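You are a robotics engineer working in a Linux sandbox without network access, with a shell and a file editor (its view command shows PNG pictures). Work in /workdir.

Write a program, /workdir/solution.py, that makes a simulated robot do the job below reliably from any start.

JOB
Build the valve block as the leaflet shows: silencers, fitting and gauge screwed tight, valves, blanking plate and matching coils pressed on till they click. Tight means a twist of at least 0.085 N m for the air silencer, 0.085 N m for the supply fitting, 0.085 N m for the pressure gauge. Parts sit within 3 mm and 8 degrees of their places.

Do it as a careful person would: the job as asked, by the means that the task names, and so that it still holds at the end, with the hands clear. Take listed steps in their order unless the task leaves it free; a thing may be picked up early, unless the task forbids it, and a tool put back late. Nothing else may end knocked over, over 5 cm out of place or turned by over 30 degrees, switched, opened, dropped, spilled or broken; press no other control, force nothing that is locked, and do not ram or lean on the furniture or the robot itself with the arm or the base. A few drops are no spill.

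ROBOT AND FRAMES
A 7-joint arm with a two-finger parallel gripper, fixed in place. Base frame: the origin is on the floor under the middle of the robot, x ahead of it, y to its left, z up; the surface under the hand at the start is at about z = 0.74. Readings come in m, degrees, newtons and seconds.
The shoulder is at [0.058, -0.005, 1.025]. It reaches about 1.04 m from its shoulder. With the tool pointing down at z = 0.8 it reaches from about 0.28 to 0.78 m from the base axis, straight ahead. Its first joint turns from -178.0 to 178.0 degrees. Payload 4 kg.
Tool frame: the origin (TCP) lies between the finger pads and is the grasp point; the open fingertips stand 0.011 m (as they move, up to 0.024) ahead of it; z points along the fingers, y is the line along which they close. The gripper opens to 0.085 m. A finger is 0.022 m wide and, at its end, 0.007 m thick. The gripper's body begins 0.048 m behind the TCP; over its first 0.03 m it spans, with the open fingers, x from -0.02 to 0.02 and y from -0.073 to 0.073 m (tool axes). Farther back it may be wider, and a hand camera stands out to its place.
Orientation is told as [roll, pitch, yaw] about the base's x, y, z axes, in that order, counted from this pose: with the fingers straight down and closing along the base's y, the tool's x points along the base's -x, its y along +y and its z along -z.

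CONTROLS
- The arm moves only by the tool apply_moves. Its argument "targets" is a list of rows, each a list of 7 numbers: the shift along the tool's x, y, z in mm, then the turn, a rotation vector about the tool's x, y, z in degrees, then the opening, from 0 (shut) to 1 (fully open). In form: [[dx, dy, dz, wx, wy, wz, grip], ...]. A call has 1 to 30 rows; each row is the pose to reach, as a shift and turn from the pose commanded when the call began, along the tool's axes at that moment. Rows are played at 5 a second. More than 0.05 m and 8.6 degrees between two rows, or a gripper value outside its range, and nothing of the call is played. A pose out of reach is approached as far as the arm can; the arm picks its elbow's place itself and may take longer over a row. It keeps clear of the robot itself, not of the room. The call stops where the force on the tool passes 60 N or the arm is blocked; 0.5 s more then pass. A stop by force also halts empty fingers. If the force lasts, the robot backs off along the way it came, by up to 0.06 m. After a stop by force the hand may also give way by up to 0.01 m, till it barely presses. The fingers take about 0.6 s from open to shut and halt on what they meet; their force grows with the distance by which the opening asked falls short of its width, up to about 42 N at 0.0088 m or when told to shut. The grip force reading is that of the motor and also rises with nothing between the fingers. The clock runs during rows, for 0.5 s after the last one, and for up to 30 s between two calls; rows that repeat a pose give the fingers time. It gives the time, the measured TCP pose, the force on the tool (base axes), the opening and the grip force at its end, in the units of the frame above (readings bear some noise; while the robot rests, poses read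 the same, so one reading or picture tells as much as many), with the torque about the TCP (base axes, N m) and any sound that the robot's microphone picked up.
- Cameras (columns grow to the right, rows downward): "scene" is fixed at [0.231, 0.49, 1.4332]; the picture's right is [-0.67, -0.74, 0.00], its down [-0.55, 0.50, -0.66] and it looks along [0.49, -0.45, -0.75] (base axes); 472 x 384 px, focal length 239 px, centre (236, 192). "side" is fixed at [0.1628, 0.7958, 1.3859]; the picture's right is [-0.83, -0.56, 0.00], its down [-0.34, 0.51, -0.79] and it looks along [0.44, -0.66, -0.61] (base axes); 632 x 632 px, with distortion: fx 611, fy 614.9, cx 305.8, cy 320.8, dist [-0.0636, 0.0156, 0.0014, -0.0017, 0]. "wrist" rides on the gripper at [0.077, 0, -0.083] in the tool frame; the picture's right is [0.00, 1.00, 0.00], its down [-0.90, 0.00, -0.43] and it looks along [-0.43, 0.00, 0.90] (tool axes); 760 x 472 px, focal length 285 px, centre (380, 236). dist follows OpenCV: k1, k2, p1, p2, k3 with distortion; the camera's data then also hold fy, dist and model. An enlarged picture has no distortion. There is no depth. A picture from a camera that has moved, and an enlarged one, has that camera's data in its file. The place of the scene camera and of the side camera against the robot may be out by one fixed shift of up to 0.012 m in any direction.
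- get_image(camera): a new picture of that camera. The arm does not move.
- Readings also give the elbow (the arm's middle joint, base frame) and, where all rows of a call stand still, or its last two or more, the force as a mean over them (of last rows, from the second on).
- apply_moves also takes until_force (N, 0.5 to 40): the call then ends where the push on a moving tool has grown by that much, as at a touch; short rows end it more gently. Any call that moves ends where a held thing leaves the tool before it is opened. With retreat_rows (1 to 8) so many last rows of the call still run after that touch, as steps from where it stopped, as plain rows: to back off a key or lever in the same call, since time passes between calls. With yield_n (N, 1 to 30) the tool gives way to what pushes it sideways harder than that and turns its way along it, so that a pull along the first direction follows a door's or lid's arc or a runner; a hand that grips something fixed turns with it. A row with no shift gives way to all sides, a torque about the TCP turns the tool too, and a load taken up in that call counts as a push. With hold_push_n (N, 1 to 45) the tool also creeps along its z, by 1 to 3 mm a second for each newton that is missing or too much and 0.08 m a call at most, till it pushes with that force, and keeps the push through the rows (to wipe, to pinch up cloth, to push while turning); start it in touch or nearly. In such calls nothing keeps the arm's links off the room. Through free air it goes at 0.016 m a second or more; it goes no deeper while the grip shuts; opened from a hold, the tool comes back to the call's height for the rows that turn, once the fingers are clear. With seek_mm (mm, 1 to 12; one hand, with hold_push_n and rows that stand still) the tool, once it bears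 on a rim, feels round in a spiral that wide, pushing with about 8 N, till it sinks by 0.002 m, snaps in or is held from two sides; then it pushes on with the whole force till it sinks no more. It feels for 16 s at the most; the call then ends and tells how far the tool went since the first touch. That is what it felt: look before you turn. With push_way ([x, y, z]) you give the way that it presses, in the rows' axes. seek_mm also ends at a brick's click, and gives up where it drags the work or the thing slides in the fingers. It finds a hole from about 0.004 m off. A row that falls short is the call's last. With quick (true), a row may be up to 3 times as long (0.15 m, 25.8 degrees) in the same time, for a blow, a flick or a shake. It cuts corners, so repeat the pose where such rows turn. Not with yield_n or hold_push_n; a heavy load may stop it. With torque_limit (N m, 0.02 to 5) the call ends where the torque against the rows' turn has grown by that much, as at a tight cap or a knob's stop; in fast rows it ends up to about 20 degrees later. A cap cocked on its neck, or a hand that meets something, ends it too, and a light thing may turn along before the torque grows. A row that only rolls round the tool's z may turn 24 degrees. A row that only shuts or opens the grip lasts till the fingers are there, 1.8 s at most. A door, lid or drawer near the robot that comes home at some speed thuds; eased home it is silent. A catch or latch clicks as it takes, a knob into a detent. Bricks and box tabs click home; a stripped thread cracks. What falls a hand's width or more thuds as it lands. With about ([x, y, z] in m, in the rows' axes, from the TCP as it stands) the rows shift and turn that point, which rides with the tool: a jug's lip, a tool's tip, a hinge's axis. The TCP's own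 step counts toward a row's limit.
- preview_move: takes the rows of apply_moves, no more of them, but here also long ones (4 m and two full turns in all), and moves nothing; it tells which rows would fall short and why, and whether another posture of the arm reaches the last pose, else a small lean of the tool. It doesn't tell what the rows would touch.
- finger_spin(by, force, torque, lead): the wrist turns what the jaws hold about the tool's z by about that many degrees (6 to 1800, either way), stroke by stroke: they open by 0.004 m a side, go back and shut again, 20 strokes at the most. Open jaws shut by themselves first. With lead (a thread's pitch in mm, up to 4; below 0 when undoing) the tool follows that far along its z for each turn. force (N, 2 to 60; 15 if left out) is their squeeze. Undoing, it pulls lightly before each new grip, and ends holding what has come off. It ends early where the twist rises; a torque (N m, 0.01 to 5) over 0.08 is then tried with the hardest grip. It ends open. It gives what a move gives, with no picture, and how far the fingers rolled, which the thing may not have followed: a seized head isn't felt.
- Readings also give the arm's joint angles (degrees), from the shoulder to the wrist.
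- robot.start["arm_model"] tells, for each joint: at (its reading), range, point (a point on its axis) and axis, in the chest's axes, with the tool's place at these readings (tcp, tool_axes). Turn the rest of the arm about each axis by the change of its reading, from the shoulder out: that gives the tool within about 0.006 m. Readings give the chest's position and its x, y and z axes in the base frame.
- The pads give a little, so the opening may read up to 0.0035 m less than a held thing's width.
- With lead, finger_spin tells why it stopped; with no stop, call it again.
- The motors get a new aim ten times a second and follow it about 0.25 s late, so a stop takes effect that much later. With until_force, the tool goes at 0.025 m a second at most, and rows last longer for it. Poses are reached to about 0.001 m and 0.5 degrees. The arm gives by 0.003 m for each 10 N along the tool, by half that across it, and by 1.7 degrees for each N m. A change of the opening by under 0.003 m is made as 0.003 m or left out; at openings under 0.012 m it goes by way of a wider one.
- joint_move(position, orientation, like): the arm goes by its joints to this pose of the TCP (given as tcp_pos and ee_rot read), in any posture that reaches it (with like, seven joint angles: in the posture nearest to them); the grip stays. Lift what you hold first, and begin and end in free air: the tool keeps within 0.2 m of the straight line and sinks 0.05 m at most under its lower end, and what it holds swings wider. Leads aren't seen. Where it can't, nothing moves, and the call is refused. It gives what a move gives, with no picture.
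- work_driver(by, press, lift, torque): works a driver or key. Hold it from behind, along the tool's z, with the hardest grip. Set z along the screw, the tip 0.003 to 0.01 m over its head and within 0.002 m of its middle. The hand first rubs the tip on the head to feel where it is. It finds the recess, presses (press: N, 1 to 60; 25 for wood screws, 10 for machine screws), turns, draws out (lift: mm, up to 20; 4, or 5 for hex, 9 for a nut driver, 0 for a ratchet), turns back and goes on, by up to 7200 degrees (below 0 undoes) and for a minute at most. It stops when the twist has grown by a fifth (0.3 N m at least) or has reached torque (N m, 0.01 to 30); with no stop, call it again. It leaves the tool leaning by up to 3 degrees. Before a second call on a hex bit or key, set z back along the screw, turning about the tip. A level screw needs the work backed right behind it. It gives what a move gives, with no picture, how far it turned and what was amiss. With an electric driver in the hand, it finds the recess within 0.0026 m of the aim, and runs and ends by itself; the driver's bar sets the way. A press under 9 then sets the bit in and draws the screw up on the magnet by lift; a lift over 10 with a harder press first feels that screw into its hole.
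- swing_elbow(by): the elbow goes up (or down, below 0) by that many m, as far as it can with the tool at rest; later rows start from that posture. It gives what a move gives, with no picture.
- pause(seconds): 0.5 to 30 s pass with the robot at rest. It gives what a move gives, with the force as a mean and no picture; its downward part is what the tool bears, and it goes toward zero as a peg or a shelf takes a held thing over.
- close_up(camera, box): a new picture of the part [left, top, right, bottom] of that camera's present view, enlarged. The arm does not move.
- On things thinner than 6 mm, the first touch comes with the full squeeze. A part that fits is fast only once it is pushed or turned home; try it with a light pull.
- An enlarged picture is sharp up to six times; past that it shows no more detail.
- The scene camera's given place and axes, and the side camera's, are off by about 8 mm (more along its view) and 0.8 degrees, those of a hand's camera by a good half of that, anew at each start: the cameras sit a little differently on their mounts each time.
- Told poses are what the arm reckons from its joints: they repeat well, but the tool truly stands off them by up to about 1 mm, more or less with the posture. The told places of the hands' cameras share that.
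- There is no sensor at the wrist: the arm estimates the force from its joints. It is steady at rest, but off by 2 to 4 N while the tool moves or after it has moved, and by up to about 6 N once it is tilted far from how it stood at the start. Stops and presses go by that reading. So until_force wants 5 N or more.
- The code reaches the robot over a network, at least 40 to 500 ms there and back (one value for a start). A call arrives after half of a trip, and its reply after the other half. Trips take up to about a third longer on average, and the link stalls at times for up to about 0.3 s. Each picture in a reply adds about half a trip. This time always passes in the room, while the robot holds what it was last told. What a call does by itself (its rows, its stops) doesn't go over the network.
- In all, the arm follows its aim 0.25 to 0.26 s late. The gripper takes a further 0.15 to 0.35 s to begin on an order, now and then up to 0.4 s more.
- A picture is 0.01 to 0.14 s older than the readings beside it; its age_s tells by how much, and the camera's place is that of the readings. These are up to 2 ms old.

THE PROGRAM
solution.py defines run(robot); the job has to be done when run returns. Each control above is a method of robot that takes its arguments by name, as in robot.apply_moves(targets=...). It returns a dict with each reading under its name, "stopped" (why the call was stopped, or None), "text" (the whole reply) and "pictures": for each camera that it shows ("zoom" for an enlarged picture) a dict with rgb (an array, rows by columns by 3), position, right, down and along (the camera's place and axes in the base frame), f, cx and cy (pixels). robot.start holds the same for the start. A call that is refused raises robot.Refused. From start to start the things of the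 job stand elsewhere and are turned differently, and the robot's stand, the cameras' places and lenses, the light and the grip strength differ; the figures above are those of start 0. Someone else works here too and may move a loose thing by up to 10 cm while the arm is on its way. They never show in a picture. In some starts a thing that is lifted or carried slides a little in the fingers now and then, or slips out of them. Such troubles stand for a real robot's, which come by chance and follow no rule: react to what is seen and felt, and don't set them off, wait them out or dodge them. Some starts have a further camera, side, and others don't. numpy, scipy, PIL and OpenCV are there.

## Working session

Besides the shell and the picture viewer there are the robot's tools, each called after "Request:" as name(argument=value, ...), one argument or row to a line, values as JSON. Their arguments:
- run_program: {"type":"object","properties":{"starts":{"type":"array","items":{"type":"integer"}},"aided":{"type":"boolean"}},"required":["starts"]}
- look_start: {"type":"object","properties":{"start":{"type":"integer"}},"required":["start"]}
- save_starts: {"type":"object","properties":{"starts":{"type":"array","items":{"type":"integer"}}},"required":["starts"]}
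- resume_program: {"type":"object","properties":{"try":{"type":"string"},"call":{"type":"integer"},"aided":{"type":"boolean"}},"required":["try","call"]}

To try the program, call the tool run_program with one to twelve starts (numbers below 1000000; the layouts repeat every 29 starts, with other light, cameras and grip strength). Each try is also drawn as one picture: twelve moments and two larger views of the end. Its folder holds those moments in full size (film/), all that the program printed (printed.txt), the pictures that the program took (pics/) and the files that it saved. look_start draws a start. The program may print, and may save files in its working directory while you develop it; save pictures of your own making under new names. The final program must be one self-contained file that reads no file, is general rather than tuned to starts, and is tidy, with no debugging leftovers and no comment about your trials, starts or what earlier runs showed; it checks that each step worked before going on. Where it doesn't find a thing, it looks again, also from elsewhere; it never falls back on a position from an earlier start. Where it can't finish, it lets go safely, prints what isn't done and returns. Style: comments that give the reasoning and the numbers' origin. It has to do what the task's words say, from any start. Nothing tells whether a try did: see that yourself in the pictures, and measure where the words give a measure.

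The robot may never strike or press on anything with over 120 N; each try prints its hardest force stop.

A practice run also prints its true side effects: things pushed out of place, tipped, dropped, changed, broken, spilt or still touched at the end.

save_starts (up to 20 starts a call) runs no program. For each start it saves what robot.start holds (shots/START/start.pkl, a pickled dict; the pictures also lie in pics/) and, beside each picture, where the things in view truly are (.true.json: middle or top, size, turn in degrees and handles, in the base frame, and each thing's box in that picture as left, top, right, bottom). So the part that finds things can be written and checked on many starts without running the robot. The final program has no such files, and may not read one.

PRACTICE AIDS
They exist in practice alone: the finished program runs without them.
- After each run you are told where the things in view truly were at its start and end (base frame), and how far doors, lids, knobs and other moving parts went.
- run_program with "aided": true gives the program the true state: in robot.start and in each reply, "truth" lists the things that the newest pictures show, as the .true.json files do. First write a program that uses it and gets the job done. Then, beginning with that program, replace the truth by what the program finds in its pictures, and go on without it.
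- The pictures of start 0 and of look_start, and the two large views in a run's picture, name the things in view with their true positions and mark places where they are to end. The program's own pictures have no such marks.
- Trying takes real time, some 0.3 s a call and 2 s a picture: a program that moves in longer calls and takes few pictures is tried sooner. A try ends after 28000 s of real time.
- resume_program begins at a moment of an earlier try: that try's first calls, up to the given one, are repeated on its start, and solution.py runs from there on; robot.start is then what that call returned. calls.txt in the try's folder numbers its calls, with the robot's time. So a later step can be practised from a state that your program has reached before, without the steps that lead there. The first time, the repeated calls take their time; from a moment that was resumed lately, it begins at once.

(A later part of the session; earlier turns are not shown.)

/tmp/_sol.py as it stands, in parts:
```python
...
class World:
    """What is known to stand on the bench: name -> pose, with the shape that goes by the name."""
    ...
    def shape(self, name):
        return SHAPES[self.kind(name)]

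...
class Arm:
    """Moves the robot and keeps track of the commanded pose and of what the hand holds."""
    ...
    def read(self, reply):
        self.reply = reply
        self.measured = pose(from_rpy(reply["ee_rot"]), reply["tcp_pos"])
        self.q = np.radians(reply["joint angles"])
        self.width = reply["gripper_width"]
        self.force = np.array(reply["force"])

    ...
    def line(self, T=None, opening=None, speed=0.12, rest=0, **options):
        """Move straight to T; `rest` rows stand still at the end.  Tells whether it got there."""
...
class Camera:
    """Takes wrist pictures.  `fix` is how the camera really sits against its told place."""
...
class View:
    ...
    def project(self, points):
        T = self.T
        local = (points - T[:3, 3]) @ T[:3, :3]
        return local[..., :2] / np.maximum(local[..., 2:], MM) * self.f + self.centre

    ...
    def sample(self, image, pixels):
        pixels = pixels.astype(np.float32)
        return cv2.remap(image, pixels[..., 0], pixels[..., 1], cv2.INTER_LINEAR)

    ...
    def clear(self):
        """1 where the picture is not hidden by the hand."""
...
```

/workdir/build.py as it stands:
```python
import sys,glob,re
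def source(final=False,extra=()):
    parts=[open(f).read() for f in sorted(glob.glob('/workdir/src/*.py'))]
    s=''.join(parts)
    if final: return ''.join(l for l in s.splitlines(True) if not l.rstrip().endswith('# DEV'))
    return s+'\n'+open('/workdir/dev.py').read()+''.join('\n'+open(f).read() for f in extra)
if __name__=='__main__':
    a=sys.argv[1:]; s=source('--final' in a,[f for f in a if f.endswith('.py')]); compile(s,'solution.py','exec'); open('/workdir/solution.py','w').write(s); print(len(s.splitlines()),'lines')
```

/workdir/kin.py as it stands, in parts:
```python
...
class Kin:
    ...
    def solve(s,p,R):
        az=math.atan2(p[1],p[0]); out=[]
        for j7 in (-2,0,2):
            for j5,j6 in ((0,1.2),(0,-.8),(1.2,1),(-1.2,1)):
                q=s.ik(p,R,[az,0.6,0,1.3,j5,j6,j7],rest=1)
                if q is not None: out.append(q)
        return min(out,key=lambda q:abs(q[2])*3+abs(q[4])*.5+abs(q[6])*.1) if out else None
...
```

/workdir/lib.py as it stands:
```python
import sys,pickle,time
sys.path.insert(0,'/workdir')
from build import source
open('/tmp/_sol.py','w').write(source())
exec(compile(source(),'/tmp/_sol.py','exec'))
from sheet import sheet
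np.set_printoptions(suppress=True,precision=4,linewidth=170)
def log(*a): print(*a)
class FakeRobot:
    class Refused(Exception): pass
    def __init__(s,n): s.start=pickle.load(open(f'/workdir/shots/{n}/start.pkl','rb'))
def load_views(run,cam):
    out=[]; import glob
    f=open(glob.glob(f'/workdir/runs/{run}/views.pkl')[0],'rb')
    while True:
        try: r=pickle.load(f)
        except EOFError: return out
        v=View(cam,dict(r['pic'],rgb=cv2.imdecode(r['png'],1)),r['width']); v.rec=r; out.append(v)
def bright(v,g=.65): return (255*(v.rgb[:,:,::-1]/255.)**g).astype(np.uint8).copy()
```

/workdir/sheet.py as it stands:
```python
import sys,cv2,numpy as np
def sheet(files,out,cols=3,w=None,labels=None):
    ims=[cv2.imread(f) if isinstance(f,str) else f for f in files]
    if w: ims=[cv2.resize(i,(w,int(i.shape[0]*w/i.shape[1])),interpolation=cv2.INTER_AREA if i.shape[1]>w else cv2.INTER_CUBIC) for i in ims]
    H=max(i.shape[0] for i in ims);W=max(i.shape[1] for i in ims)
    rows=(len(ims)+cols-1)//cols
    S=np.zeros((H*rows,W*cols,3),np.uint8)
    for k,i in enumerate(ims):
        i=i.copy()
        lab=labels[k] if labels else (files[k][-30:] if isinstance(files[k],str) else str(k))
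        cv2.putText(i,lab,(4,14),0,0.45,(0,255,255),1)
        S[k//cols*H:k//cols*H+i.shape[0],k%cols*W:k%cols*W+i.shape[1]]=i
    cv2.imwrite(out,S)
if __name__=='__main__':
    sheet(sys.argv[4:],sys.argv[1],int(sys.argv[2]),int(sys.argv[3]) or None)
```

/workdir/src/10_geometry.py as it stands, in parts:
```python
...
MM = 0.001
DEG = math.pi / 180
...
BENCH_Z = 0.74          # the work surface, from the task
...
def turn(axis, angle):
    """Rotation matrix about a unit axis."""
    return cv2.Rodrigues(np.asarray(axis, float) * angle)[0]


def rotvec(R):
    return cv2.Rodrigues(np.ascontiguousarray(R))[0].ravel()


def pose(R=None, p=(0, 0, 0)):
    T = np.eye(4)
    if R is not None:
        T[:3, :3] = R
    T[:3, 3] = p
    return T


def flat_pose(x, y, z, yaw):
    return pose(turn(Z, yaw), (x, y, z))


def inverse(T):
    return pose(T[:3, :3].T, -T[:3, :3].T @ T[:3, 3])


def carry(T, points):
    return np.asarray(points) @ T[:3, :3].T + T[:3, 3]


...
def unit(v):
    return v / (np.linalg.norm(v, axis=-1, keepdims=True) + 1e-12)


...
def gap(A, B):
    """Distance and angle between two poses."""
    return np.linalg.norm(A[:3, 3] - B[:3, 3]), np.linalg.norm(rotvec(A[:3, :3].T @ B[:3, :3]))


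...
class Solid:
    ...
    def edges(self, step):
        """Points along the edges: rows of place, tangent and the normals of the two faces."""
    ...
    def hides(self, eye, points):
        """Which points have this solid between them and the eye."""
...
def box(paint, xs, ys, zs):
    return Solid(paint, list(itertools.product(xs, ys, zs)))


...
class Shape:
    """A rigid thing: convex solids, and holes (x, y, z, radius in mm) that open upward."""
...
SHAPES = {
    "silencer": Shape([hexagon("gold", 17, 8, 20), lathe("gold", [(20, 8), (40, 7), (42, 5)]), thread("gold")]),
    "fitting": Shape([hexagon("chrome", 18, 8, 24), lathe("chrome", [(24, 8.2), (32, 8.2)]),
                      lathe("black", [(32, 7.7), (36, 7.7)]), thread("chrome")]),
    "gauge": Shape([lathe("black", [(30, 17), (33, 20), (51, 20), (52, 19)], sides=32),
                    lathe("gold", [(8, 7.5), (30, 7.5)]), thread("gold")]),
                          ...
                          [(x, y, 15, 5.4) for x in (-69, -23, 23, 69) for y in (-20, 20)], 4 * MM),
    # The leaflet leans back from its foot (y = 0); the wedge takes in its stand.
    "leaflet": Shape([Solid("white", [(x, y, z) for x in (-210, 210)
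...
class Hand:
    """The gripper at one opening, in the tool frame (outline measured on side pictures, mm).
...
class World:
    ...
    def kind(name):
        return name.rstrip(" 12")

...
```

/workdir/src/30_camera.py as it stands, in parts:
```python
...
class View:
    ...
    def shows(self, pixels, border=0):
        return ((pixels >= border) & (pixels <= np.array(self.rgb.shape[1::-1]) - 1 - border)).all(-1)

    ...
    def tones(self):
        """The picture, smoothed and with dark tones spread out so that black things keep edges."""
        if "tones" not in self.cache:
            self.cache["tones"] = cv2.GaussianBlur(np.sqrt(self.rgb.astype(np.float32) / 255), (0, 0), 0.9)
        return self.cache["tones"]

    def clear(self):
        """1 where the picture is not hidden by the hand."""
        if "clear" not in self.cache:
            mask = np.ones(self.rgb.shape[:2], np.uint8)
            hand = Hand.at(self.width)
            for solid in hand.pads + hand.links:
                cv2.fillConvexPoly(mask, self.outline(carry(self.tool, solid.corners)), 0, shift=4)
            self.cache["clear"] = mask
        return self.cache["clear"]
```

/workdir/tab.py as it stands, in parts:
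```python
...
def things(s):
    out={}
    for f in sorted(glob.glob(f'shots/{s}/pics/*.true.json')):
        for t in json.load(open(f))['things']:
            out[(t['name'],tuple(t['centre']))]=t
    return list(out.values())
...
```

View /workdir/v/a.png

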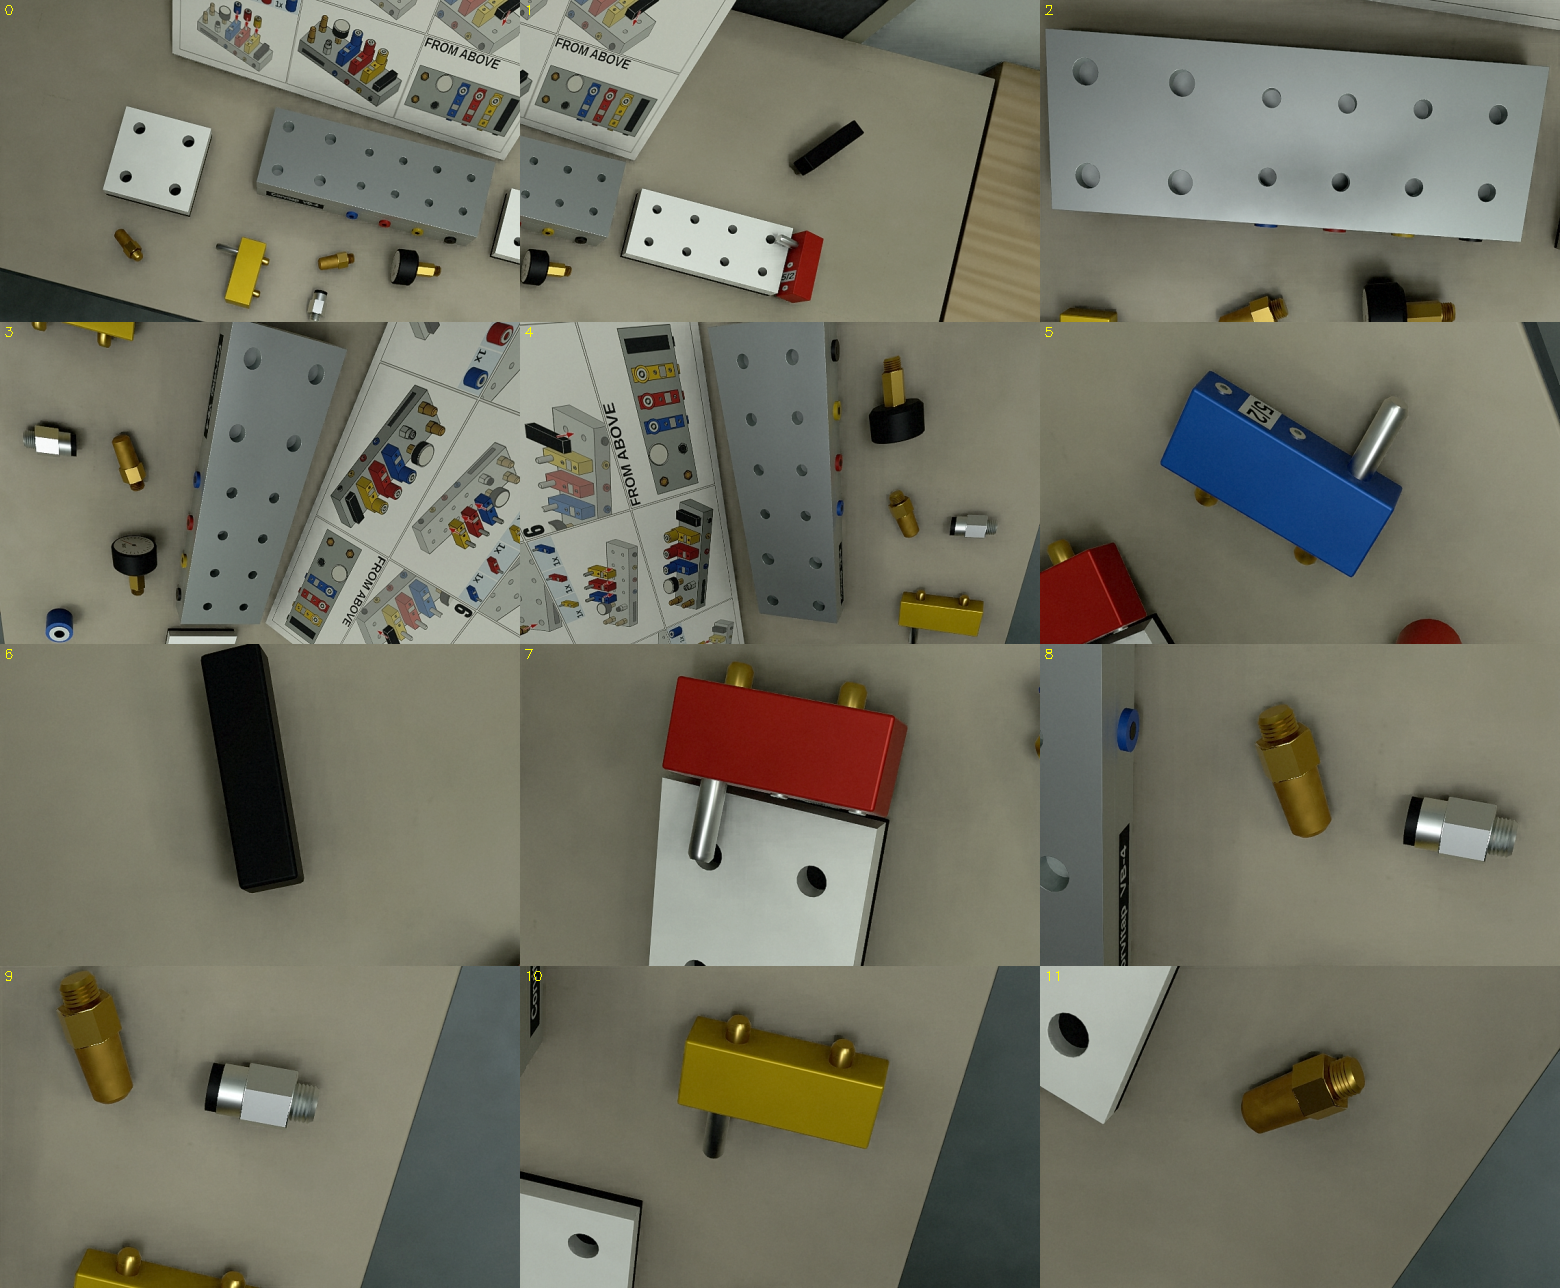

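```bash
cd /workdir && sed -n '45,49p;70,73p' runs/008_start5/calls.txt | cut -c1-330; python3 - <<'EOF'
import pickle
for n in (5,17,0,12):
    d=pickle.load(open(f'shots/{n}/start.pkl','rb')); print(n,{c:p['position'] for c,p in d['pictures'].items()})
EOF
```

```text
45 48.8 s joint_move
46 48.9 s close_up
47 51.8 s joint_move
48 54.6 s joint_move
49 57.4 s joint_move
70 80.5 s close_up
71 80.7 s close_up
72 82.8 s joint_move
73 85.6 s joint_move
5 {'scene': array([0.3963, 0.6403, 1.2701]), 'wrist': array([-0.0044,  0.4537,  1.1169]), 'side': array([ 0.538 , -0.3757,  1.9371])}
17 {'scene': array([ 0.4088, -0.6366,  1.4342]), 'wrist': array([0.3188, 0.2481, 1.078 ]), 'side': array([ 0.7241, -0.7632,  1.8547])}
0 {'scene': array([0.231 , 0.49  , 1.4332]), 'wrist': array([ 0.3767, -0.2993,  1.1177]), 'side': array([0.1628, 0.7958, 1.3859])}
12 {'scene': array([0.3967, 0.4934, 1.2687]), 'wrist': array([0.2309, 0.3067, 1.1406]), 'side': array([0.1019, 0.8479, 1.5255])}
```

```bash
cd /workdir && cat > t.py <<'EOF'
from lib import *
ims=[]
for n in range(40):
    d=FakeRobot(n).start['pictures']
    if 'side' not in d: continue
    p=d['side']; q=d['scene']['position']-p['position']; z=q@p['along']; u=p['cx']+p['f']*(q@p['right'])/z; v=p['cy']+p['f']*(q@p['down'])/z
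    if z>0 and 0<u<p['rgb'].shape[1] and 0<v<p['rgb'].shape[0]:
        print(n,u,v,d['scene']['position']); im=(255*(p['rgb'][:,:,::-1]/255.)**.6).astype(np.uint8).copy(); cv2.circle(im,(int(u),int(v)),12,(0,0,255),1); ims.append(im)
sheet(ims[:3],'v/a.png',3,520)
EOF
python3 t.py
```

```text
3 564.5832169860056 193.50903545502928 [0.2318 0.4856 1.4373]
5 408.2472379210482 27.698823357087633 [0.3963 0.6403 1.2701]
9 404.3124666705389 352.29019921412197 [0.0652 0.4906 1.4363]
11 494.591184365215 171.7050595006289 [ 0.06   -0.6343  1.4374]
12 269.8081898984281 145.54195207285423 [0.3967 0.4934 1.2687]
14 180.0538187175323 545.0865510415689 [ 0.0598 -0.4857  1.4357]
16 251.36731634914204 243.48327737598663 [0.0598 0.6357 1.4357]
19 232.5818879121915 486.81672699630883 [0.2347 0.4925 1.2747]
20 607.1349863850095 141.20028106620427 [0.2311 0.6414 1.4324]
27 273.6661343663781 349.5981572219367 [0.2274 0.4829 1.2776]
31 584.4825012676943 98.32291208882373 [ 0.4108 -0.4887  1.4338]
35 174.14454381078536 172.06199534154962 [0.4052 0.4857 1.2735]
```

View /workdir/v/a.png

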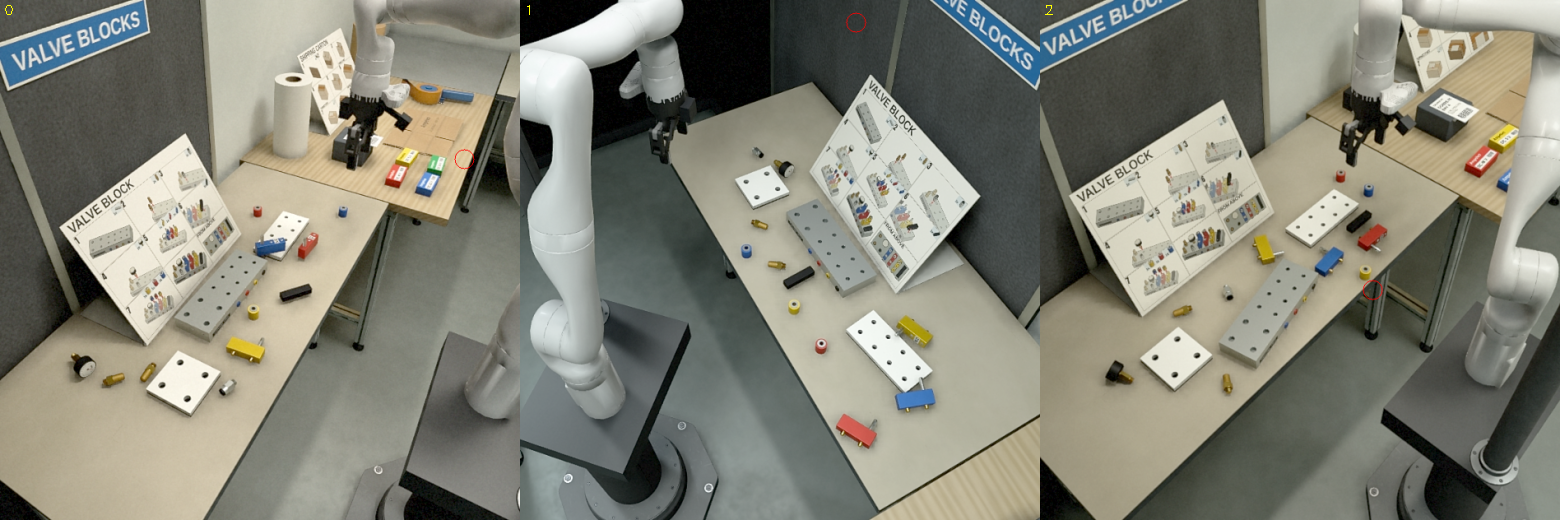

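```bash
cd /workdir && cat > t.py <<'EOF'
from lib import *
ims=[]
for n in (0,3,5,10,12,21):
    r=FakeRobot(n); w=World(); a=Arm(r,w); c=Camera(a)
    V=load_views(f'008_start{n}',c); v=V[14]
    xs,ys=np.meshgrid(np.arange(0.3,-0.3,-0.002),np.arange(0.3,-0.3,-0.002),indexing='ij')
    im=v.sample(bright(v,.5),v.project(np.dstack([xs,ys,xs*0+0.74])))
    for k in range(-3,4):
        cv2.line(im,(150+50*k,0),(150+50*k,300),(0,80,0),1); cv2.line(im,(0,150+50*k),(300,150+50*k),(0,80,0),1)
    ims.append(im); print(n,a.kin.shoulder,a.kin.points[0])
sheet(ims,'v/a.png',6,260)
EOF
python3 t.py
```

```text
0 [ 0.06   -0.0001  1.0248] [ 0.06   -0.0001  0.8964]
3 [ 0.06   -0.0001  1.0249] [ 0.06   -0.0001  0.8965]
5 [0.06   0.0001 1.0248] [0.06   0.0001 0.8964]
10 [0.0601 0.     1.0248] [0.0601 0.     0.8964]
12 [0.06   0.0001 1.0248] [0.06   0.0001 0.8964]
21 [0.06   0.     1.0248] [0.06   0.     0.8964]
```

View /workdir/v/a.png

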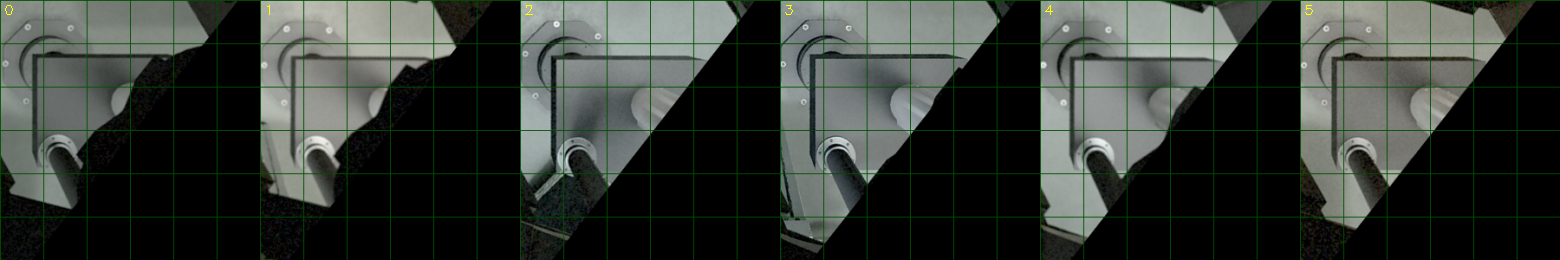

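```bash
cd /workdir; cat > t.py <<'EOF'
from lib import *
ims=[]
for n in (0,3,5,10,12,21):
    r=FakeRobot(n); w=World(); a=Arm(r,w); c=Camera(a)
    V=load_views(f'008_start{n}',c)
    xs,ys=np.meshgrid(np.arange(1.2,0.0,-0.003),np.arange(1.2,-0.8,-0.003),indexing='ij')
    P=np.dstack([xs,ys,xs*0+0.74]); acc=0; wt=0
    for v in V[0:21:7]:
        uv=v.project(P); m=v.sample(v.clear(),uv).astype(np.float32)[...,None]
        acc=acc+m*v.sample(bright(v,.7),uv); wt=wt+m
    im=(acc/np.maximum(wt,1e-3)).astype(np.uint8)
    for k in range(21):
        cv2.line(im,(int(k*33.33),0),(int(k*33.33),6),(0,255,0),1); cv2.line(im,(0,int(k*33.33)),(6,int(k*33.33)),(0,255,0),1)
    ims.append(im)
sheet(ims,'v/a.png',2)
EOF
python3 t.py
```

```text
(no output)
```

View /workdir/v/a.png

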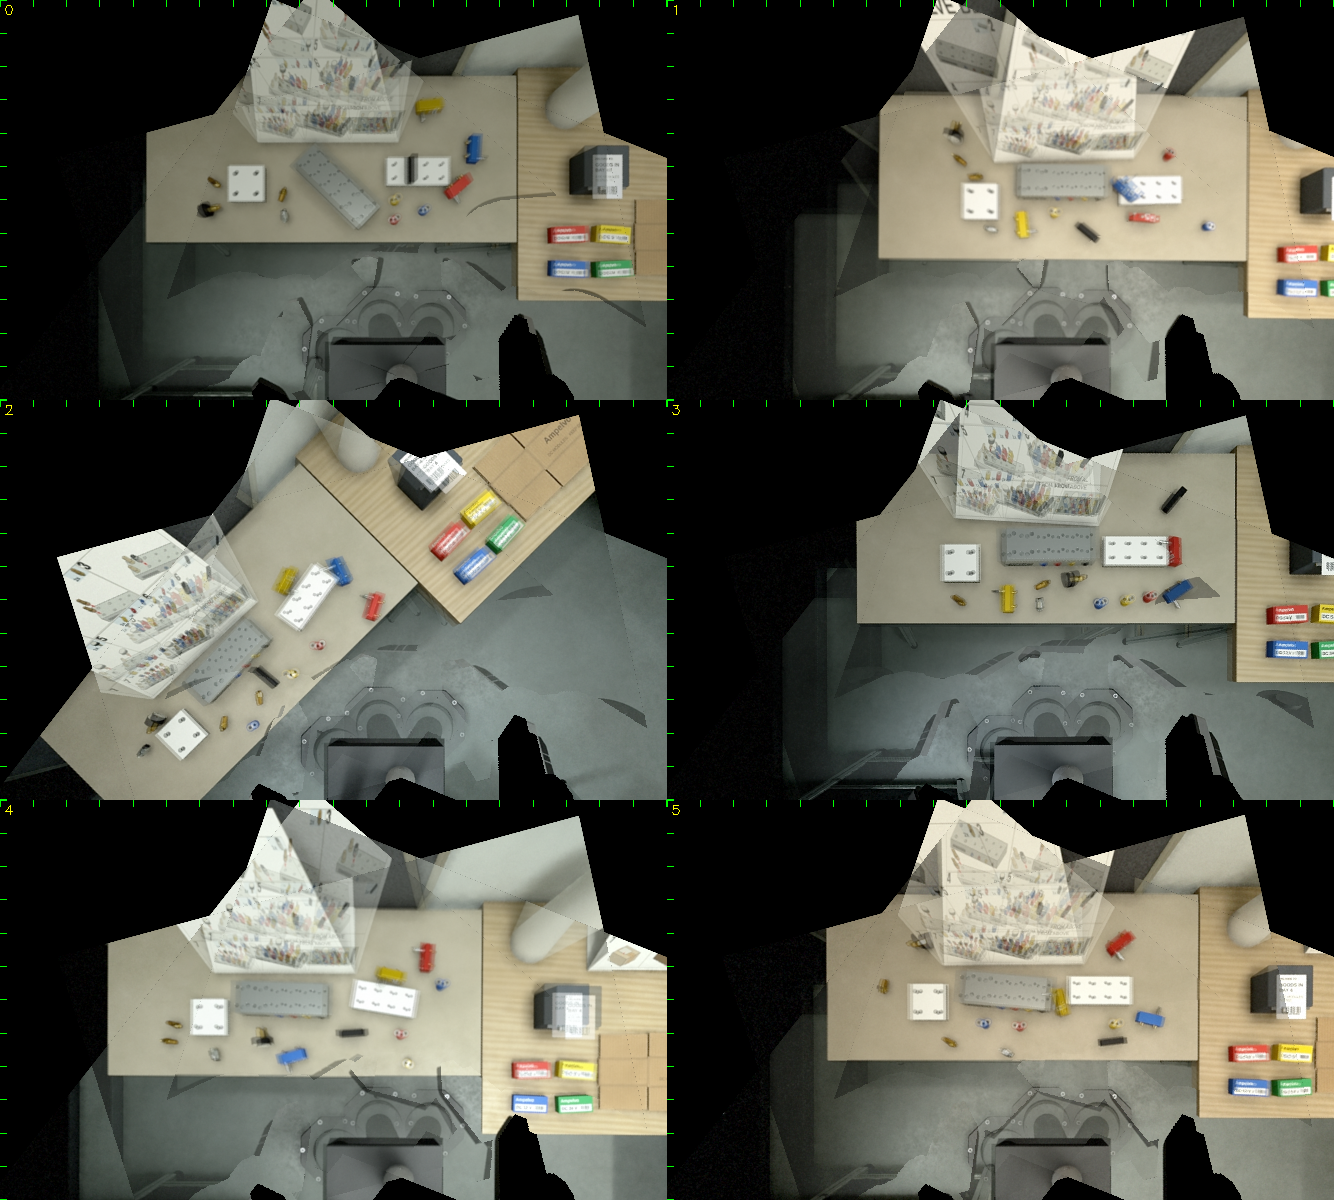

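```bash
cd /workdir && cat > t.py <<'EOF'
from lib import *
for n in (0,3,5,10,12,21):
    r=FakeRobot(n); w=World(); a=Arm(r,w); c=Camera(a)
    V=load_views(f'008_start{n}',c)
    out=[]
    for v in V[26:48:2]:
        m=np.median(v.rgb.reshape(-1,3),0); out.append(f'{m[1]:.0f}:{m[0]/m[1]:.2f},{m[2]/m[1]:.2f}')
    print(n,' '.join(out))
EOF
python3 t.py
```

```text
0 76:1.04,0.80 65:1.05,0.69 74:1.03,0.78 78:1.05,0.77 68:1.04,0.76 69:1.01,0.77 65:1.03,0.77 70:1.04,0.79 83:1.04,0.78 88:1.03,0.78 76:1.07,0.78
3 119:1.10,0.76 130:1.11,0.78 129:1.09,0.77 127:1.10,0.74 80:1.10,0.74 88:1.10,0.74 102:1.10,0.76 136:1.09,0.79 139:1.06,0.82 120:1.07,0.78 130:1.10,0.78
5 119:1.02,0.87 132:1.03,0.82 112:1.01,0.84 126:1.02,0.83 91:1.02,0.80 116:1.02,0.81 149:1.02,0.85 121:1.02,0.88 149:1.01,0.83 133:1.01,0.84
10 92:1.01,0.87 90:1.07,0.81 99:1.02,0.82 76:0.95,0.91 100:1.03,0.83 86:1.01,0.81 110:1.03,0.80 86:1.02,0.87 115:1.01,0.82 109:1.02,0.83 104:1.02,0.82
12 129:1.02,0.82 121:1.02,0.80 117:1.03,0.81 117:1.02,0.85 115:1.02,0.83 131:1.02,0.82 132:1.02,0.82 108:1.01,0.85 138:1.01,0.83 135:1.01,0.83 125:1.03,0.82
21 114:1.11,0.78 117:1.11,0.74 115:1.16,0.77 136:1.05,0.85 102:1.13,0.76 93:1.12,0.74 111:1.11,0.76 115:1.11,0.76 121:1.12,0.76 123:1.10,0.81 123:1.11,0.76
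```

```bash
cd /workdir && python3 - <<'EOF'
s=open('src/30_camera.py').read()
i=s.index('    def clear(self):')
s=s[:i]+'''    def paints(self):
        """For each paint, how much each pixel looks like it (0 to 1).

        Colours are taken against the bench's, which takes out the camera's cast.  Each limit lies
        midway between what the paint and the nearest other surface show.
        """
        if "paints" not in self.cache:
            rgb = cv2.GaussianBlur(self.rgb.astype(np.float32), (0, 0), 0.7) / self.camera.bench_colour.astype(np.float32)
            r, g, b = np.moveaxis(rgb, 2, 0)
            top = np.maximum(np.maximum(r, g), b) + 8

            def above(value, limit, width):
                return np.clip((value - limit) / width + 0.5, 0, 1)

            beige = 1 - above(np.maximum(np.abs(r - g), np.abs(b - g)) / top, 0.08, 0.05)
            lit = g[(beige > 0.5) & (g > 40)]
            level = float(np.median(lit)) if lit.size > 2000 else 110.0
            paints = {"blue": above((b - r) / top, 0.5, 0.2), "red": above((r - g) / top, 0.55, 0.2),
                      "gold": above((g - b) / top, 0.22, 0.14)}
            plain = 1 - np.max(list(paints.values()), axis=0)
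            paints["black"] = plain * (1 - above(top / level, 0.42, 0.16))
            paints["bench"] = beige * (1 - paints["black"])
            paints["chrome"] = plain * (1 - beige) * (1 - paints["black"])
            self.cache["paints"] = paints
        return self.cache["paints"]

    def clear(self):
        """1 where the picture is not hidden by the hand."""
        mask = np.ones(self.rgb.shape[:2], np.float32)
        hand = Hand.at(self.width)
        for solid in hand.pads + hand.links:
            for shift in (-3 * MM * X, 3 * MM * X, 3 * MM * Z):
                cv2.fillConvexPoly(mask, self.outline(carry(self.tool, solid.corners + shift)), 0, shift=4)
        return mask

    def hidden(self, points, ignore=()):
        """Which points are outside the picture, or behind the hand or a known thing."""
        hidden = ~self.shows(self.project(points), 2) | self.camera.world.hidden(self.eye, points, ignore)
        hand, back = Hand.at(self.width), inverse(self.tool)
        eye, local = carry(back, self.eye), carry(back, points)
        if (local[:, 0] - eye[0] < -0.45 * (local[:, 2] - eye[2])).any():       # no finger lies within 24 degrees of z
            for solid in hand.pads + hand.links:
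                hidden |= solid.hides(eye, local)
        return hidden
'''
open('src/30_camera.py','w').write(s)
EOF
cat > src/40_fit.py <<'EOF'


# ---------------------------------------------------------------- fitting shapes to pictures

def leeway(across, height, tilt, yaw):
    """How far a pose may be off (mm and degrees), in the form that `fit` takes."""
    return np.array([across * MM, across * MM, height * MM, tilt * DEG, tilt * DEG, yaw * DEG])


FLAT = leeway(20, 0.2, 0.05, 10)        # a block that lies on the bench
LOOSE = leeway(20, 8, 15, 20)           # a part that may lean on something


class Guess:
    """A thing's pose, in the base frame or, for a held part, in the tool frame."""

    def __init__(self, name, T, sigma, in_hand=False):
        self.name, self.shape = name, SHAPES[World.kind(name)]
        self.T, self.sigma, self.in_hand = T, sigma, in_hand
        self.moved = np.zeros(6)
        self.support = 0.0      # the share of its outline that lies on edges in the pictures
        self.seen = 0.0         # the share of its outline that is in sight

    def placed(self, view):
        return view.tool @ self.T if self.in_hand else self.T

    def step(self, by):
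        middle, R = carry(self.T, self.shape.middle), turn(by[3:], 1)
        self.T = pose(R, middle + by[:3] - R @ middle) @ self.T
        self.moved = self.moved + by


def visible_edges(shape, T, eye):
    """Points on the edges that face the eye, with their outward normals across the line of sight."""
    eye = carry(inverse(T), eye)
    points, tangents, a, b = np.split(shape.edges, 4, axis=1)
    rays = unit(points - eye)
    front_a, front_b = (a * rays).sum(1) < 0, (b * rays).sum(1) < 0
    outline = front_a != front_b
    keep = np.flatnonzero(outline | (front_a & front_b & (shape.is_rim | ((a * b).sum(1) < 0.75))))
    normals = unit(np.cross(rays[keep], tangents[keep]))
    normals *= np.sign((normals * (a + b)[keep]).sum(1, keepdims=True) + 1e-9)
    beside = points[keep] + 0.3 * MM * (normals - rays[keep])
    free = np.ones(len(keep), bool)
    for i, solid in enumerate(shape.solids):
        free &= ~solid.hides(eye, beside) | (shape.owner[keep] == i)
    keep, normals = keep[free], normals[free]
    return carry(T, points[keep]), normals @ T[:3, :3].T, outline[keep], shape.owner[keep]


def match_edges(guess, view, reach):
    """Look for each visible edge point's edge in the picture, up to `reach` to either side.

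    Gives the points, their normals, the offsets found, weights, and counts of outline points
    (all, in sight, on an edge).
    """
    shape, T = guess.shape, guess.placed(view)
    points, normals, outline, owner = visible_edges(shape, T, view.eye)
    pixel = np.linalg.norm(carry(T, shape.middle) - view.eye) / view.f
    reach = max(reach, 2.5 * pixel)
    marked = outline | (owner >= len(shape.solids))
    free = ~view.hidden(np.vstack([points + s * normals for s in (-min(reach, 2 * MM), min(reach, 2 * MM))]),
                        [guess.name]).reshape(2, -1).any(0)
    total = marked.sum()
    if free.sum() < 8:
        return None
    points, normals, outline, owner, marked = (a[free] for a in (points, normals, outline, owner, marked))
    steps = np.linspace(-reach, reach, 2 * min(12, round(2 * reach / pixel)) + 1)
    lines = view.project(points[:, None] + steps[:, None] * normals[:, None])
    along = unit(lines[:, -1] - lines[:, 0])[:, None, ::-1] * [1, -1]
    profile = sum(view.sample(view.tones(), lines + k * along) for k in (-1.5, 0, 1.5)) / 3
    contrast = np.linalg.norm(profile[:, 2:] - profile[:, :-2], axis=2)
    merit = contrast * np.exp(-0.7 * (steps[1:-1] / reach) ** 2)
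    for i, solid in enumerate(shape.solids):
        rows = outline & (owner == i)
        if solid.paint in ("blue", "red", "gold", "black") and rows.any():
            # On the outline the paint has to end; this keeps highlights and shadows from catching the fit.
            paint = np.pad(view.sample(view.paints()[solid.paint], lines[rows]), ((0, 0), (2, 2)), "edge")
            merit[rows] *= 0.25 + np.maximum(0, paint[:, :-6] - paint[:, 6:])
    best, rows = np.clip(merit.argmax(1), 1, merit.shape[1] - 2), np.arange(len(points))
    before, at, after = (contrast[rows, best + k] for k in (-1, 0, 1))
    offsets = steps[1 + best] + (steps[1] - steps[0]) * np.clip((after - before) / (2 * np.maximum(2 * at - before - after, 1e-6)), -1, 1)
    strength = np.clip((at - 0.008) / 0.02, 0, 1)       # the grain alone gives about 0.008
    on_edge = (strength * (np.abs(offsets) < max(0.6 * MM, pixel)))[marked].sum()
    # Neighbouring points share their errors, so each counts as if it were ten times less sure.
    weights = strength * np.where(marked, 1, 0.4) / (10 * max(0.2 * MM, 0.5 * pixel) ** 2)
    return points, normals, offsets, weights, reach, np.array([total, marked.sum(), on_edge])


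def fit(guesses, views, reaches=(4, 3, 2, 1.2, 0.8), camera=None):
    """Move the guesses until their edges lie on those in the pictures (Gauss-Newton, reaches in mm).

    With `camera`, its seat on the hand is fitted too; the task puts that within about 5 mm and
    half a degree of the told one.
    """
    size = 6 * len(guesses) + 6
    sigma = np.concatenate([g.sigma for g in guesses] + [leeway(5, 5, 0.5, 0.5) if camera else np.full(6, 1e-9)])
    for reach in reaches:
        rows = []
        for k, guess in enumerate(guesses):
            counts = np.full(3, 1e-9)
            for view in views:
                found = match_edges(guess, view, reach * MM)
                if found:
                    points, normals, offsets, weights, used, count = found
                    counts += count
                    frame = view.tool[:3, :3] if guess.in_hand else np.eye(3)
                    lever = points - carry(guess.placed(view), guess.shape.middle)
                    J = np.zeros((len(points), size))
                    J[:, 6 * k:6 * k + 6] = np.c_[normals @ frame, np.cross(lever, normals) @ frame]
                    J[:, -6:] = -np.c_[normals @ view.T[:3, :3], np.cross(points - view.eye, normals) @ view.T[:3, :3]]
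                    rows.append(np.c_[J, offsets, weights, np.full(len(J), used / 3)])
            guess.seen, guess.support = counts[1] / max(counts[0], 1), counts[2] / max(counts[1], 1)
        if not rows:
            return
        rows = np.vstack(rows)
        J, (offsets, weights, scale) = rows[:, :size] * sigma, rows[:, size:].T
        seat = np.r_[camera.fix[:3, 3], rotvec(camera.fix[:3, :3])] if camera else np.zeros(6)
        moved = np.concatenate([g.moved for g in guesses] + [seat]) / sigma
        x = np.zeros(size)
        for widen in (2, 1.4, 1, 1):
            w = weights / (1 + ((offsets - J @ x) / (scale * widen)) ** 2) ** 2
            x = np.linalg.solve((J.T * w) @ J + np.eye(size), (J.T * w) @ offsets - moved)
        x *= sigma
        for k, guess in enumerate(guesses):
            guess.step(x[6 * k:6 * k + 6])
        if camera:
            camera.fix = camera.fix @ pose(turn(x[-3:], 1), x[-6:-3])
EOF
cat > src/50_find.py <<'EOF'


# ---------------------------------------------------------------- finding things

def grid(middle, half, cell, z):
    """Points of a level square; rows run along y and columns along x."""
    steps = np.arange(-round(half / cell), round(half / cell) + 1) * cell
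    xs, ys = np.meshgrid(middle[0] + steps, middle[1] + steps)
    return np.dstack([xs, ys, np.full_like(xs, z)])


def find_block(name, views, middle=(0.5, 0.2), half=0.8, cell=3 * MM):
    """Guesses for a flat block, best first, by the edges of its top face and its holes.

    The pictures are laid onto the plane of that face, where its edges, and only they, fall
    together.  Edge directions are doubled so that it does not matter which side is the brighter.
    """
    shape = SHAPES[name]
    top = shape.corners[:, 2].max()
    plane = grid(middle, half, cell, BENCH_Z + top)
    field, count = 0, 0
    for view in views:
        pixels = view.project(plane)
        soften = max(0.3, 0.4 * cell * view.f / (view.eye[2] - BENCH_Z))
        flat = view.sample(cv2.GaussianBlur(view.tones(), (0, 0), soften), pixels)
        clear = cv2.erode(view.sample(view.clear(), pixels), np.ones((5, 5)))
        slope = cv2.Sobel(flat, -1, 1, 0) + 1j * cv2.Sobel(flat, -1, 0, 1)
        doubled = (slope ** 2).sum(2)
        field, count = field + clear * doubled / (np.abs(doubled) + 0.03), count + clear
    field = field / np.maximum(count, 1)
    field = cv2.GaussianBlur(np.dstack([field.real, field.imag]).astype(np.float32), (0, 0), 0.8)
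    on_top = (np.abs(shape.edges[:, 2] - top) < 1e-6)
    points, tangents = shape.edges[on_top, :3], shape.edges[on_top, 3:6]
    weights = np.where(shape.is_rim[on_top], 0.4, 1)
    reach, found = math.ceil(shape.radius / cell), []
    for yaw in np.arange(0, 2 * math.pi if name == "manifold" else math.pi, 1.5 * cell / shape.radius):
        R = turn(Z, yaw)
        columns, rows = (np.round(points @ R[:2].T / cell).astype(int) + reach).T
        doubled = -(tangents @ R[:2].T @ [1, 1j]) ** 2 * weights / weights.sum()
        template = np.zeros((2 * reach + 1, 2 * reach + 1, 2), np.float32)
        np.add.at(template, (rows, columns), np.c_[doubled.real, doubled.imag])
        _, score, _, (column, row) = cv2.minMaxLoc(cv2.matchTemplate(field, template, cv2.TM_CCORR))
        found.append((score, flat_pose(*plane[row + reach, column + reach, :2], BENCH_Z, yaw)))
    return [(score, Guess(name, T, FLAT)) for score, T in distinct(found, 3)]


def distinct(found, count, distance=0.012, angle=25 * DEG):
    """The best few of (score, pose) that differ from one another."""
    kept = []
    for score, T in sorted(found, key=lambda f: -f[0]):
        if len(kept) < count and all(d > distance or a > angle for d, a in (gap(T, other) for _, other in kept)):
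            kept.append((score, T))
    return kept
EOF
python3 - <<'EOF'
s=open('/workdir/src/10_geometry.py').read()
s=s.replace('''    # The leaflet leans back''','''    "bench": Shape([box("beige", (-555, 555), (-250, 250), (-1, 0))], step=15 * MM),
    # The leaflet leans back''')
open('/workdir/src/10_geometry.py','w').write(s)
EOF
cat >> lib.py <<'EOF'
def setup(n,run='008'):
    r=FakeRobot(n%29 if n>39 else n); w=World(); a=Arm(r,w); c=Camera(a)
    V=load_views(f'{run}_start{n}',c)
    return w,a,c,V
def yaw_of(T): return math.degrees(math.atan2(T[1,0],T[0,0]))
def draw(v,gs,im=None,g=.75):
    im=bright(v,g) if im is None else im
    for q in gs:
        P=visible_edges(q.shape,q.placed(v),v.eye)[0]
        for u in v.project(P):
            if v.shows(u): cv2.circle(im,tuple((u*16).astype(int).tolist()),10,(255,0,255),-1,cv2.LINE_AA,4)
    return im
EOF
cat > t.py <<'EOF'
from lib import *
for n in (0,3,5,10,12,21):
    w,a,c,V=setup(n)
    for name,cell in (('bench',8*MM),('manifold',3*MM),('valve holder',3*MM),('fitting holder',3*MM)):
        t=time.time(); f=find_block(name,V[0:21:7],half=1.3 if name=='bench' else .8,cell=cell)
        print(n,name,[(round(s,2),g.T[:2,3].round(3).tolist(),round(yaw_of(g.T))) for s,g in f],round(time.time()-t,1))
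EOF
python3 t.py
```

```text
0 bench [(0.58, [0.724, 0.208], 90), (0.42, [0.708, 0.208], 93), (0.34, [0.692, 0.208], 95)] 1.4
0 manifold [(0.49, [0.632, 0.188], 47), (0.36, [0.629, 0.185], -135), (0.28, [0.8, 0.149], -92)] 3.2
0 valve holder [(0.6, [0.68, -0.049], 90), (0.32, [0.899, -0.379], 0), (0.31, [0.899, -0.382], 179)] 2.0
0 fitting holder [(0.75, [0.644, 0.455], 91), (0.74, [0.644, 0.455], 0), (0.73, [0.644, 0.455], 178)] 1.9
3 bench [(0.6, [0.668, 0.008], 89), (0.37, [0.684, 0.008], 86), (0.27, [0.7, 0.008], 84)] 1.4
3 manifold [(0.48, [0.647, 0.02], -90), (0.41, [0.647, 0.02], 89), (0.25, [0.758, -0.052], -101)] 3.2
3 valve holder [(0.5, [0.626, -0.241], 90), (0.3, [0.986, -0.364], 154), (0.28, [0.977, -0.355], 149)] 2.0
3 fitting holder [(0.72, [0.593, 0.257], 178), (0.72, [0.593, 0.257], 91), (0.71, [0.593, 0.257], 0)] 2.0
5 bench [(0.61, [0.436, 0.52], 134), (0.32, [0.412, 0.496], 139), (0.32, [1.1, 0.032], 45)] 1.4
5 manifold [(0.58, [0.416, 0.506], -44), (0.43, [0.416, 0.506], 136), (0.34, [0.791, -0.196], -49)] 3.3
5 valve holder [(0.73, [0.605, 0.275], 144), (0.33, [0.893, -0.163], 131), (0.3, [0.98, 0.224], 44)] 2.2
5 fitting holder [(0.78, [0.2, 0.644], 45), (0.78, [0.2, 0.644], 136), (0.28, [0.116, -0.082], 91)] 2.1
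10 bench [(0.49, [0.78, 0.048], 90), (0.32, [0.796, 0.056], 87), (0.31, [0.756, 0.048], 94)] 1.4
10 manifold [(0.54, [0.749, 0.059], -90), (0.39, [0.749, 0.059], 89), (0.32, [0.728, -0.202], 87)] 3.2
10 valve holder [(0.69, [0.74, -0.199], 90), (0.3, [0.599, 0.662], 3), (0.3, [0.596, 0.662], 179)] 2.0
10 fitting holder [(0.76, [0.704, 0.314], 91), (0.75, [0.704, 0.314], 178), (0.74, [0.704, 0.314], 0)] 1.9
12 bench [(0.57, [0.62, 0.32], 89), (0.35, [0.644, 0.312], 86), (0.34, [0.604, 0.32], 94)] 1.3
12 manifold [(0.42, [0.596, 0.344], -92), (0.37, [0.374, -0.433], 89), (0.36, [0.374, -0.43], -88)] 3.2
12 valve holder [(0.63, [0.599, 0.05], 79), (0.32, [0.359, -0.283], 3), (0.32, [0.8, -0.28], 179)] 2.0
12 fitting holder [(0.75, [0.545, 0.563], 91), (0.74, [0.545, 0.563], 178), (0.73, [0.545, 0.563], 0)] 2.0
21 bench [(0.57, [0.668, 0.168], 90), (0.4, [0.684, 0.16], 87), (0.3, [0.636, 0.16], 95)] 1.4
21 manifold [(0.48, [0.62, 0.182], -96), (0.37, [0.617, 0.182], 86), (0.27, [0.74, 0.095], 89)] 3.1
21 valve holder [(0.67, [0.623, -0.094], 90), (0.32, [0.845, -0.424], 0), (0.32, [0.83, -0.424], 179)] 1.9
21 fitting holder [(0.77, [0.59, 0.41], 91), (0.76, [0.59, 0.41], 178), (0.76, [0.59, 0.41], 0)] 1.9
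```

```bash
cd /workdir && cat >> lib.py <<'EOF'
def truth(n):
    import tab
    out=[]
    for t in tab.things(n%29 if n>39 else n):
        if 'module' in t['name'] or 'label' in t['name']: continue
        out.append(t)
    return out
def fixs(c): return np.r_[c.fix[:3,3]/MM,rotvec(c.fix[:3,:3])/DEG].round(2)
EOF
cat > t.py <<'EOF'
from lib import *
out={}
for n in (0,3,5,10,12,21):
    w,a,c,V=setup(n); c.bench_colour=np.array([1.05,1,.8])
    G=[find_block(name,V[0:21:7])[0][1] for name in ('manifold','valve holder','fitting holder')]
    tr=[t for t in truth(n) if 'manifold' in t['name']][0]
    for label,views,reaches in (('survey',V[:21],(12,8,6,4,3,2,1.2,.8)),('+5',V[:26],(4,3,2,1.2,.8,.8)),('all',V,(2,1.2,.8,.8))):
        t=time.time(); fit(G,views,reaches,camera=c)
        print(n,label,fixs(c),((G[0].T[:2,3]-tr['centre'][:2])/MM).round(1),round(yaw_of(G[0].T)-tr['yaw'],1),[round(g.support,2) for g in G],((np.array([g.T[2,3] for g in G])-.74)/MM).round(1),round(time.time()-t,1))
    out[n]=(c.fix,{g.name:g.T for g in G})
pickle.dump(out,open('cal008.pkl','wb'))
EOF
python3 t.py
```

```text
0 survey [-0.08  1.94 -3.22  0.11 -0.13  0.1 ] [ 0.9 -1.3] -0.3 [np.float64(0.82), np.float64(0.69), np.float64(0.85)] [ 0.   0.1 -0.1] 1.2
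0 +5 [-1.49  4.11 -1.53  0.21 -0.12 -0.04] [-0.9  0. ] -0.2 [np.float64(0.83), np.float64(0.72), np.float64(0.86)] [-0.8  0.  -0.2] 1.0
0 all [-1.67  4.03 -1.33  0.2  -0.11 -0.02] [-0.9  0. ] -0.2 [np.float64(0.83), np.float64(0.75), np.float64(0.84)] [-0.8 -0.2 -0.5] 1.3
3 survey [ 1.74 -0.54 -5.66  0.02  0.19 -0.16] [ 2.5 -4.1] -0.5 [np.float64(0.87), np.float64(0.67), np.float64(0.69)] [-0.1 -0.   0.1] 1.1
3 +5 [-1.03  1.15 -5.04  0.13  0.21 -0.45] [ 1.9 -0.8] -0.2 [np.float64(0.84), np.float64(0.67), np.float64(0.7)] [-0.5 -0.   0.1] 0.9
3 all [-0.68  1.2  -5.05  0.12  0.19 -0.43] [ 1.7 -0.9] -0.2 [np.float64(0.82), np.float64(0.69), np.float64(0.7)] [-0.5  0.  -0.2] 1.1
5 survey [-0.14  1.93  6.31 -0.06  0.1  -0.01] [ 2.1 -0. ] -0.0 [np.float64(0.88), np.float64(0.88), np.float64(0.85)] [-0.1  0.1  0. ] 1.1
5 +5 [-1.48  3.12  7.02  0.01  0.08 -0.2 ] [-0.  1.] 0.2 [np.float64(0.88), np.float64(0.88), np.float64(0.85)] [-0.3  0.  -0. ] 1.0
5 all [-1.54  2.9   7.08 -0.02  0.09 -0.2 ] [-0.   0.9] 0.2 [np.float64(0.87), np.float64(0.89), np.float64(0.87)] [-0.4  0.  -0.1] 1.1
10 survey [-1.28  4.47  8.84 -0.35  0.12 -0.06] [2.3 0.6] -0.1 [np.float64(0.89), np.float64(0.91), np.float64(0.91)] [-0.   0.1 -0.1] 1.0
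10 +5 [-0.09  6.42  9.99 -0.24  0.13  0.1 ] [ 1.4 -1.6] -0.3 [np.float64(0.83), np.float64(0.89), np.float64(0.91)] [-0.3  0.2 -0.1] 0.9
10 all [-0.28  6.41 10.03 -0.23  0.13  0.09] [ 1.4 -1.5] -0.3 [np.float64(0.81), np.float64(0.87), np.float64(0.89)] [-0.3  0.2 -0.1] 1.2
12 survey [ 3.   -1.35 -0.15 -0.18  0.1  -0.3 ] [2.4 0.2] -0.6 [np.float64(0.86), np.float64(0.74), np.float64(0.85)] [ 0.  0. -0.] 1.2
12 +5 [ 2.39  1.66  1.74 -0.01  0.11 -0.31] [ 0.8 -0.2] -0.5 [np.float64(0.84), np.float64(0.7), np.float64(0.83)] [-0.7 -0.1 -0.1] 0.9
12 all [ 2.26  1.49  1.87 -0.03  0.12 -0.32] [ 0.7 -0.1] -0.5 [np.float64(0.84), np.float64(0.76), np.float64(0.82)] [-0.8 -0.2  0. ] 1.1
21 survey [ 0.73 -6.37 -2.55 -0.33  0.21 -0.09] [ 2.4 -0.7] 0.0 [np.float64(0.87), np.float64(0.82), np.float64(0.9)] [-0.   0.1 -0. ] 1.3
21 +5 [ 0.54 -4.46 -1.33 -0.23  0.17 -0.17] [ 1.2 -0.2] 0.1 [np.float64(0.82), np.float64(0.82), np.float64(0.89)] [-0.6  0.  -0. ] 1.1
21 all [ 0.75 -4.52 -1.28 -0.24  0.16 -0.15] [ 1.2 -0.3] 0.1 [np.float64(0.82), np.float64(0.83), np.float64(0.89)] [-0.6  0.  -0.1] 1.3
```

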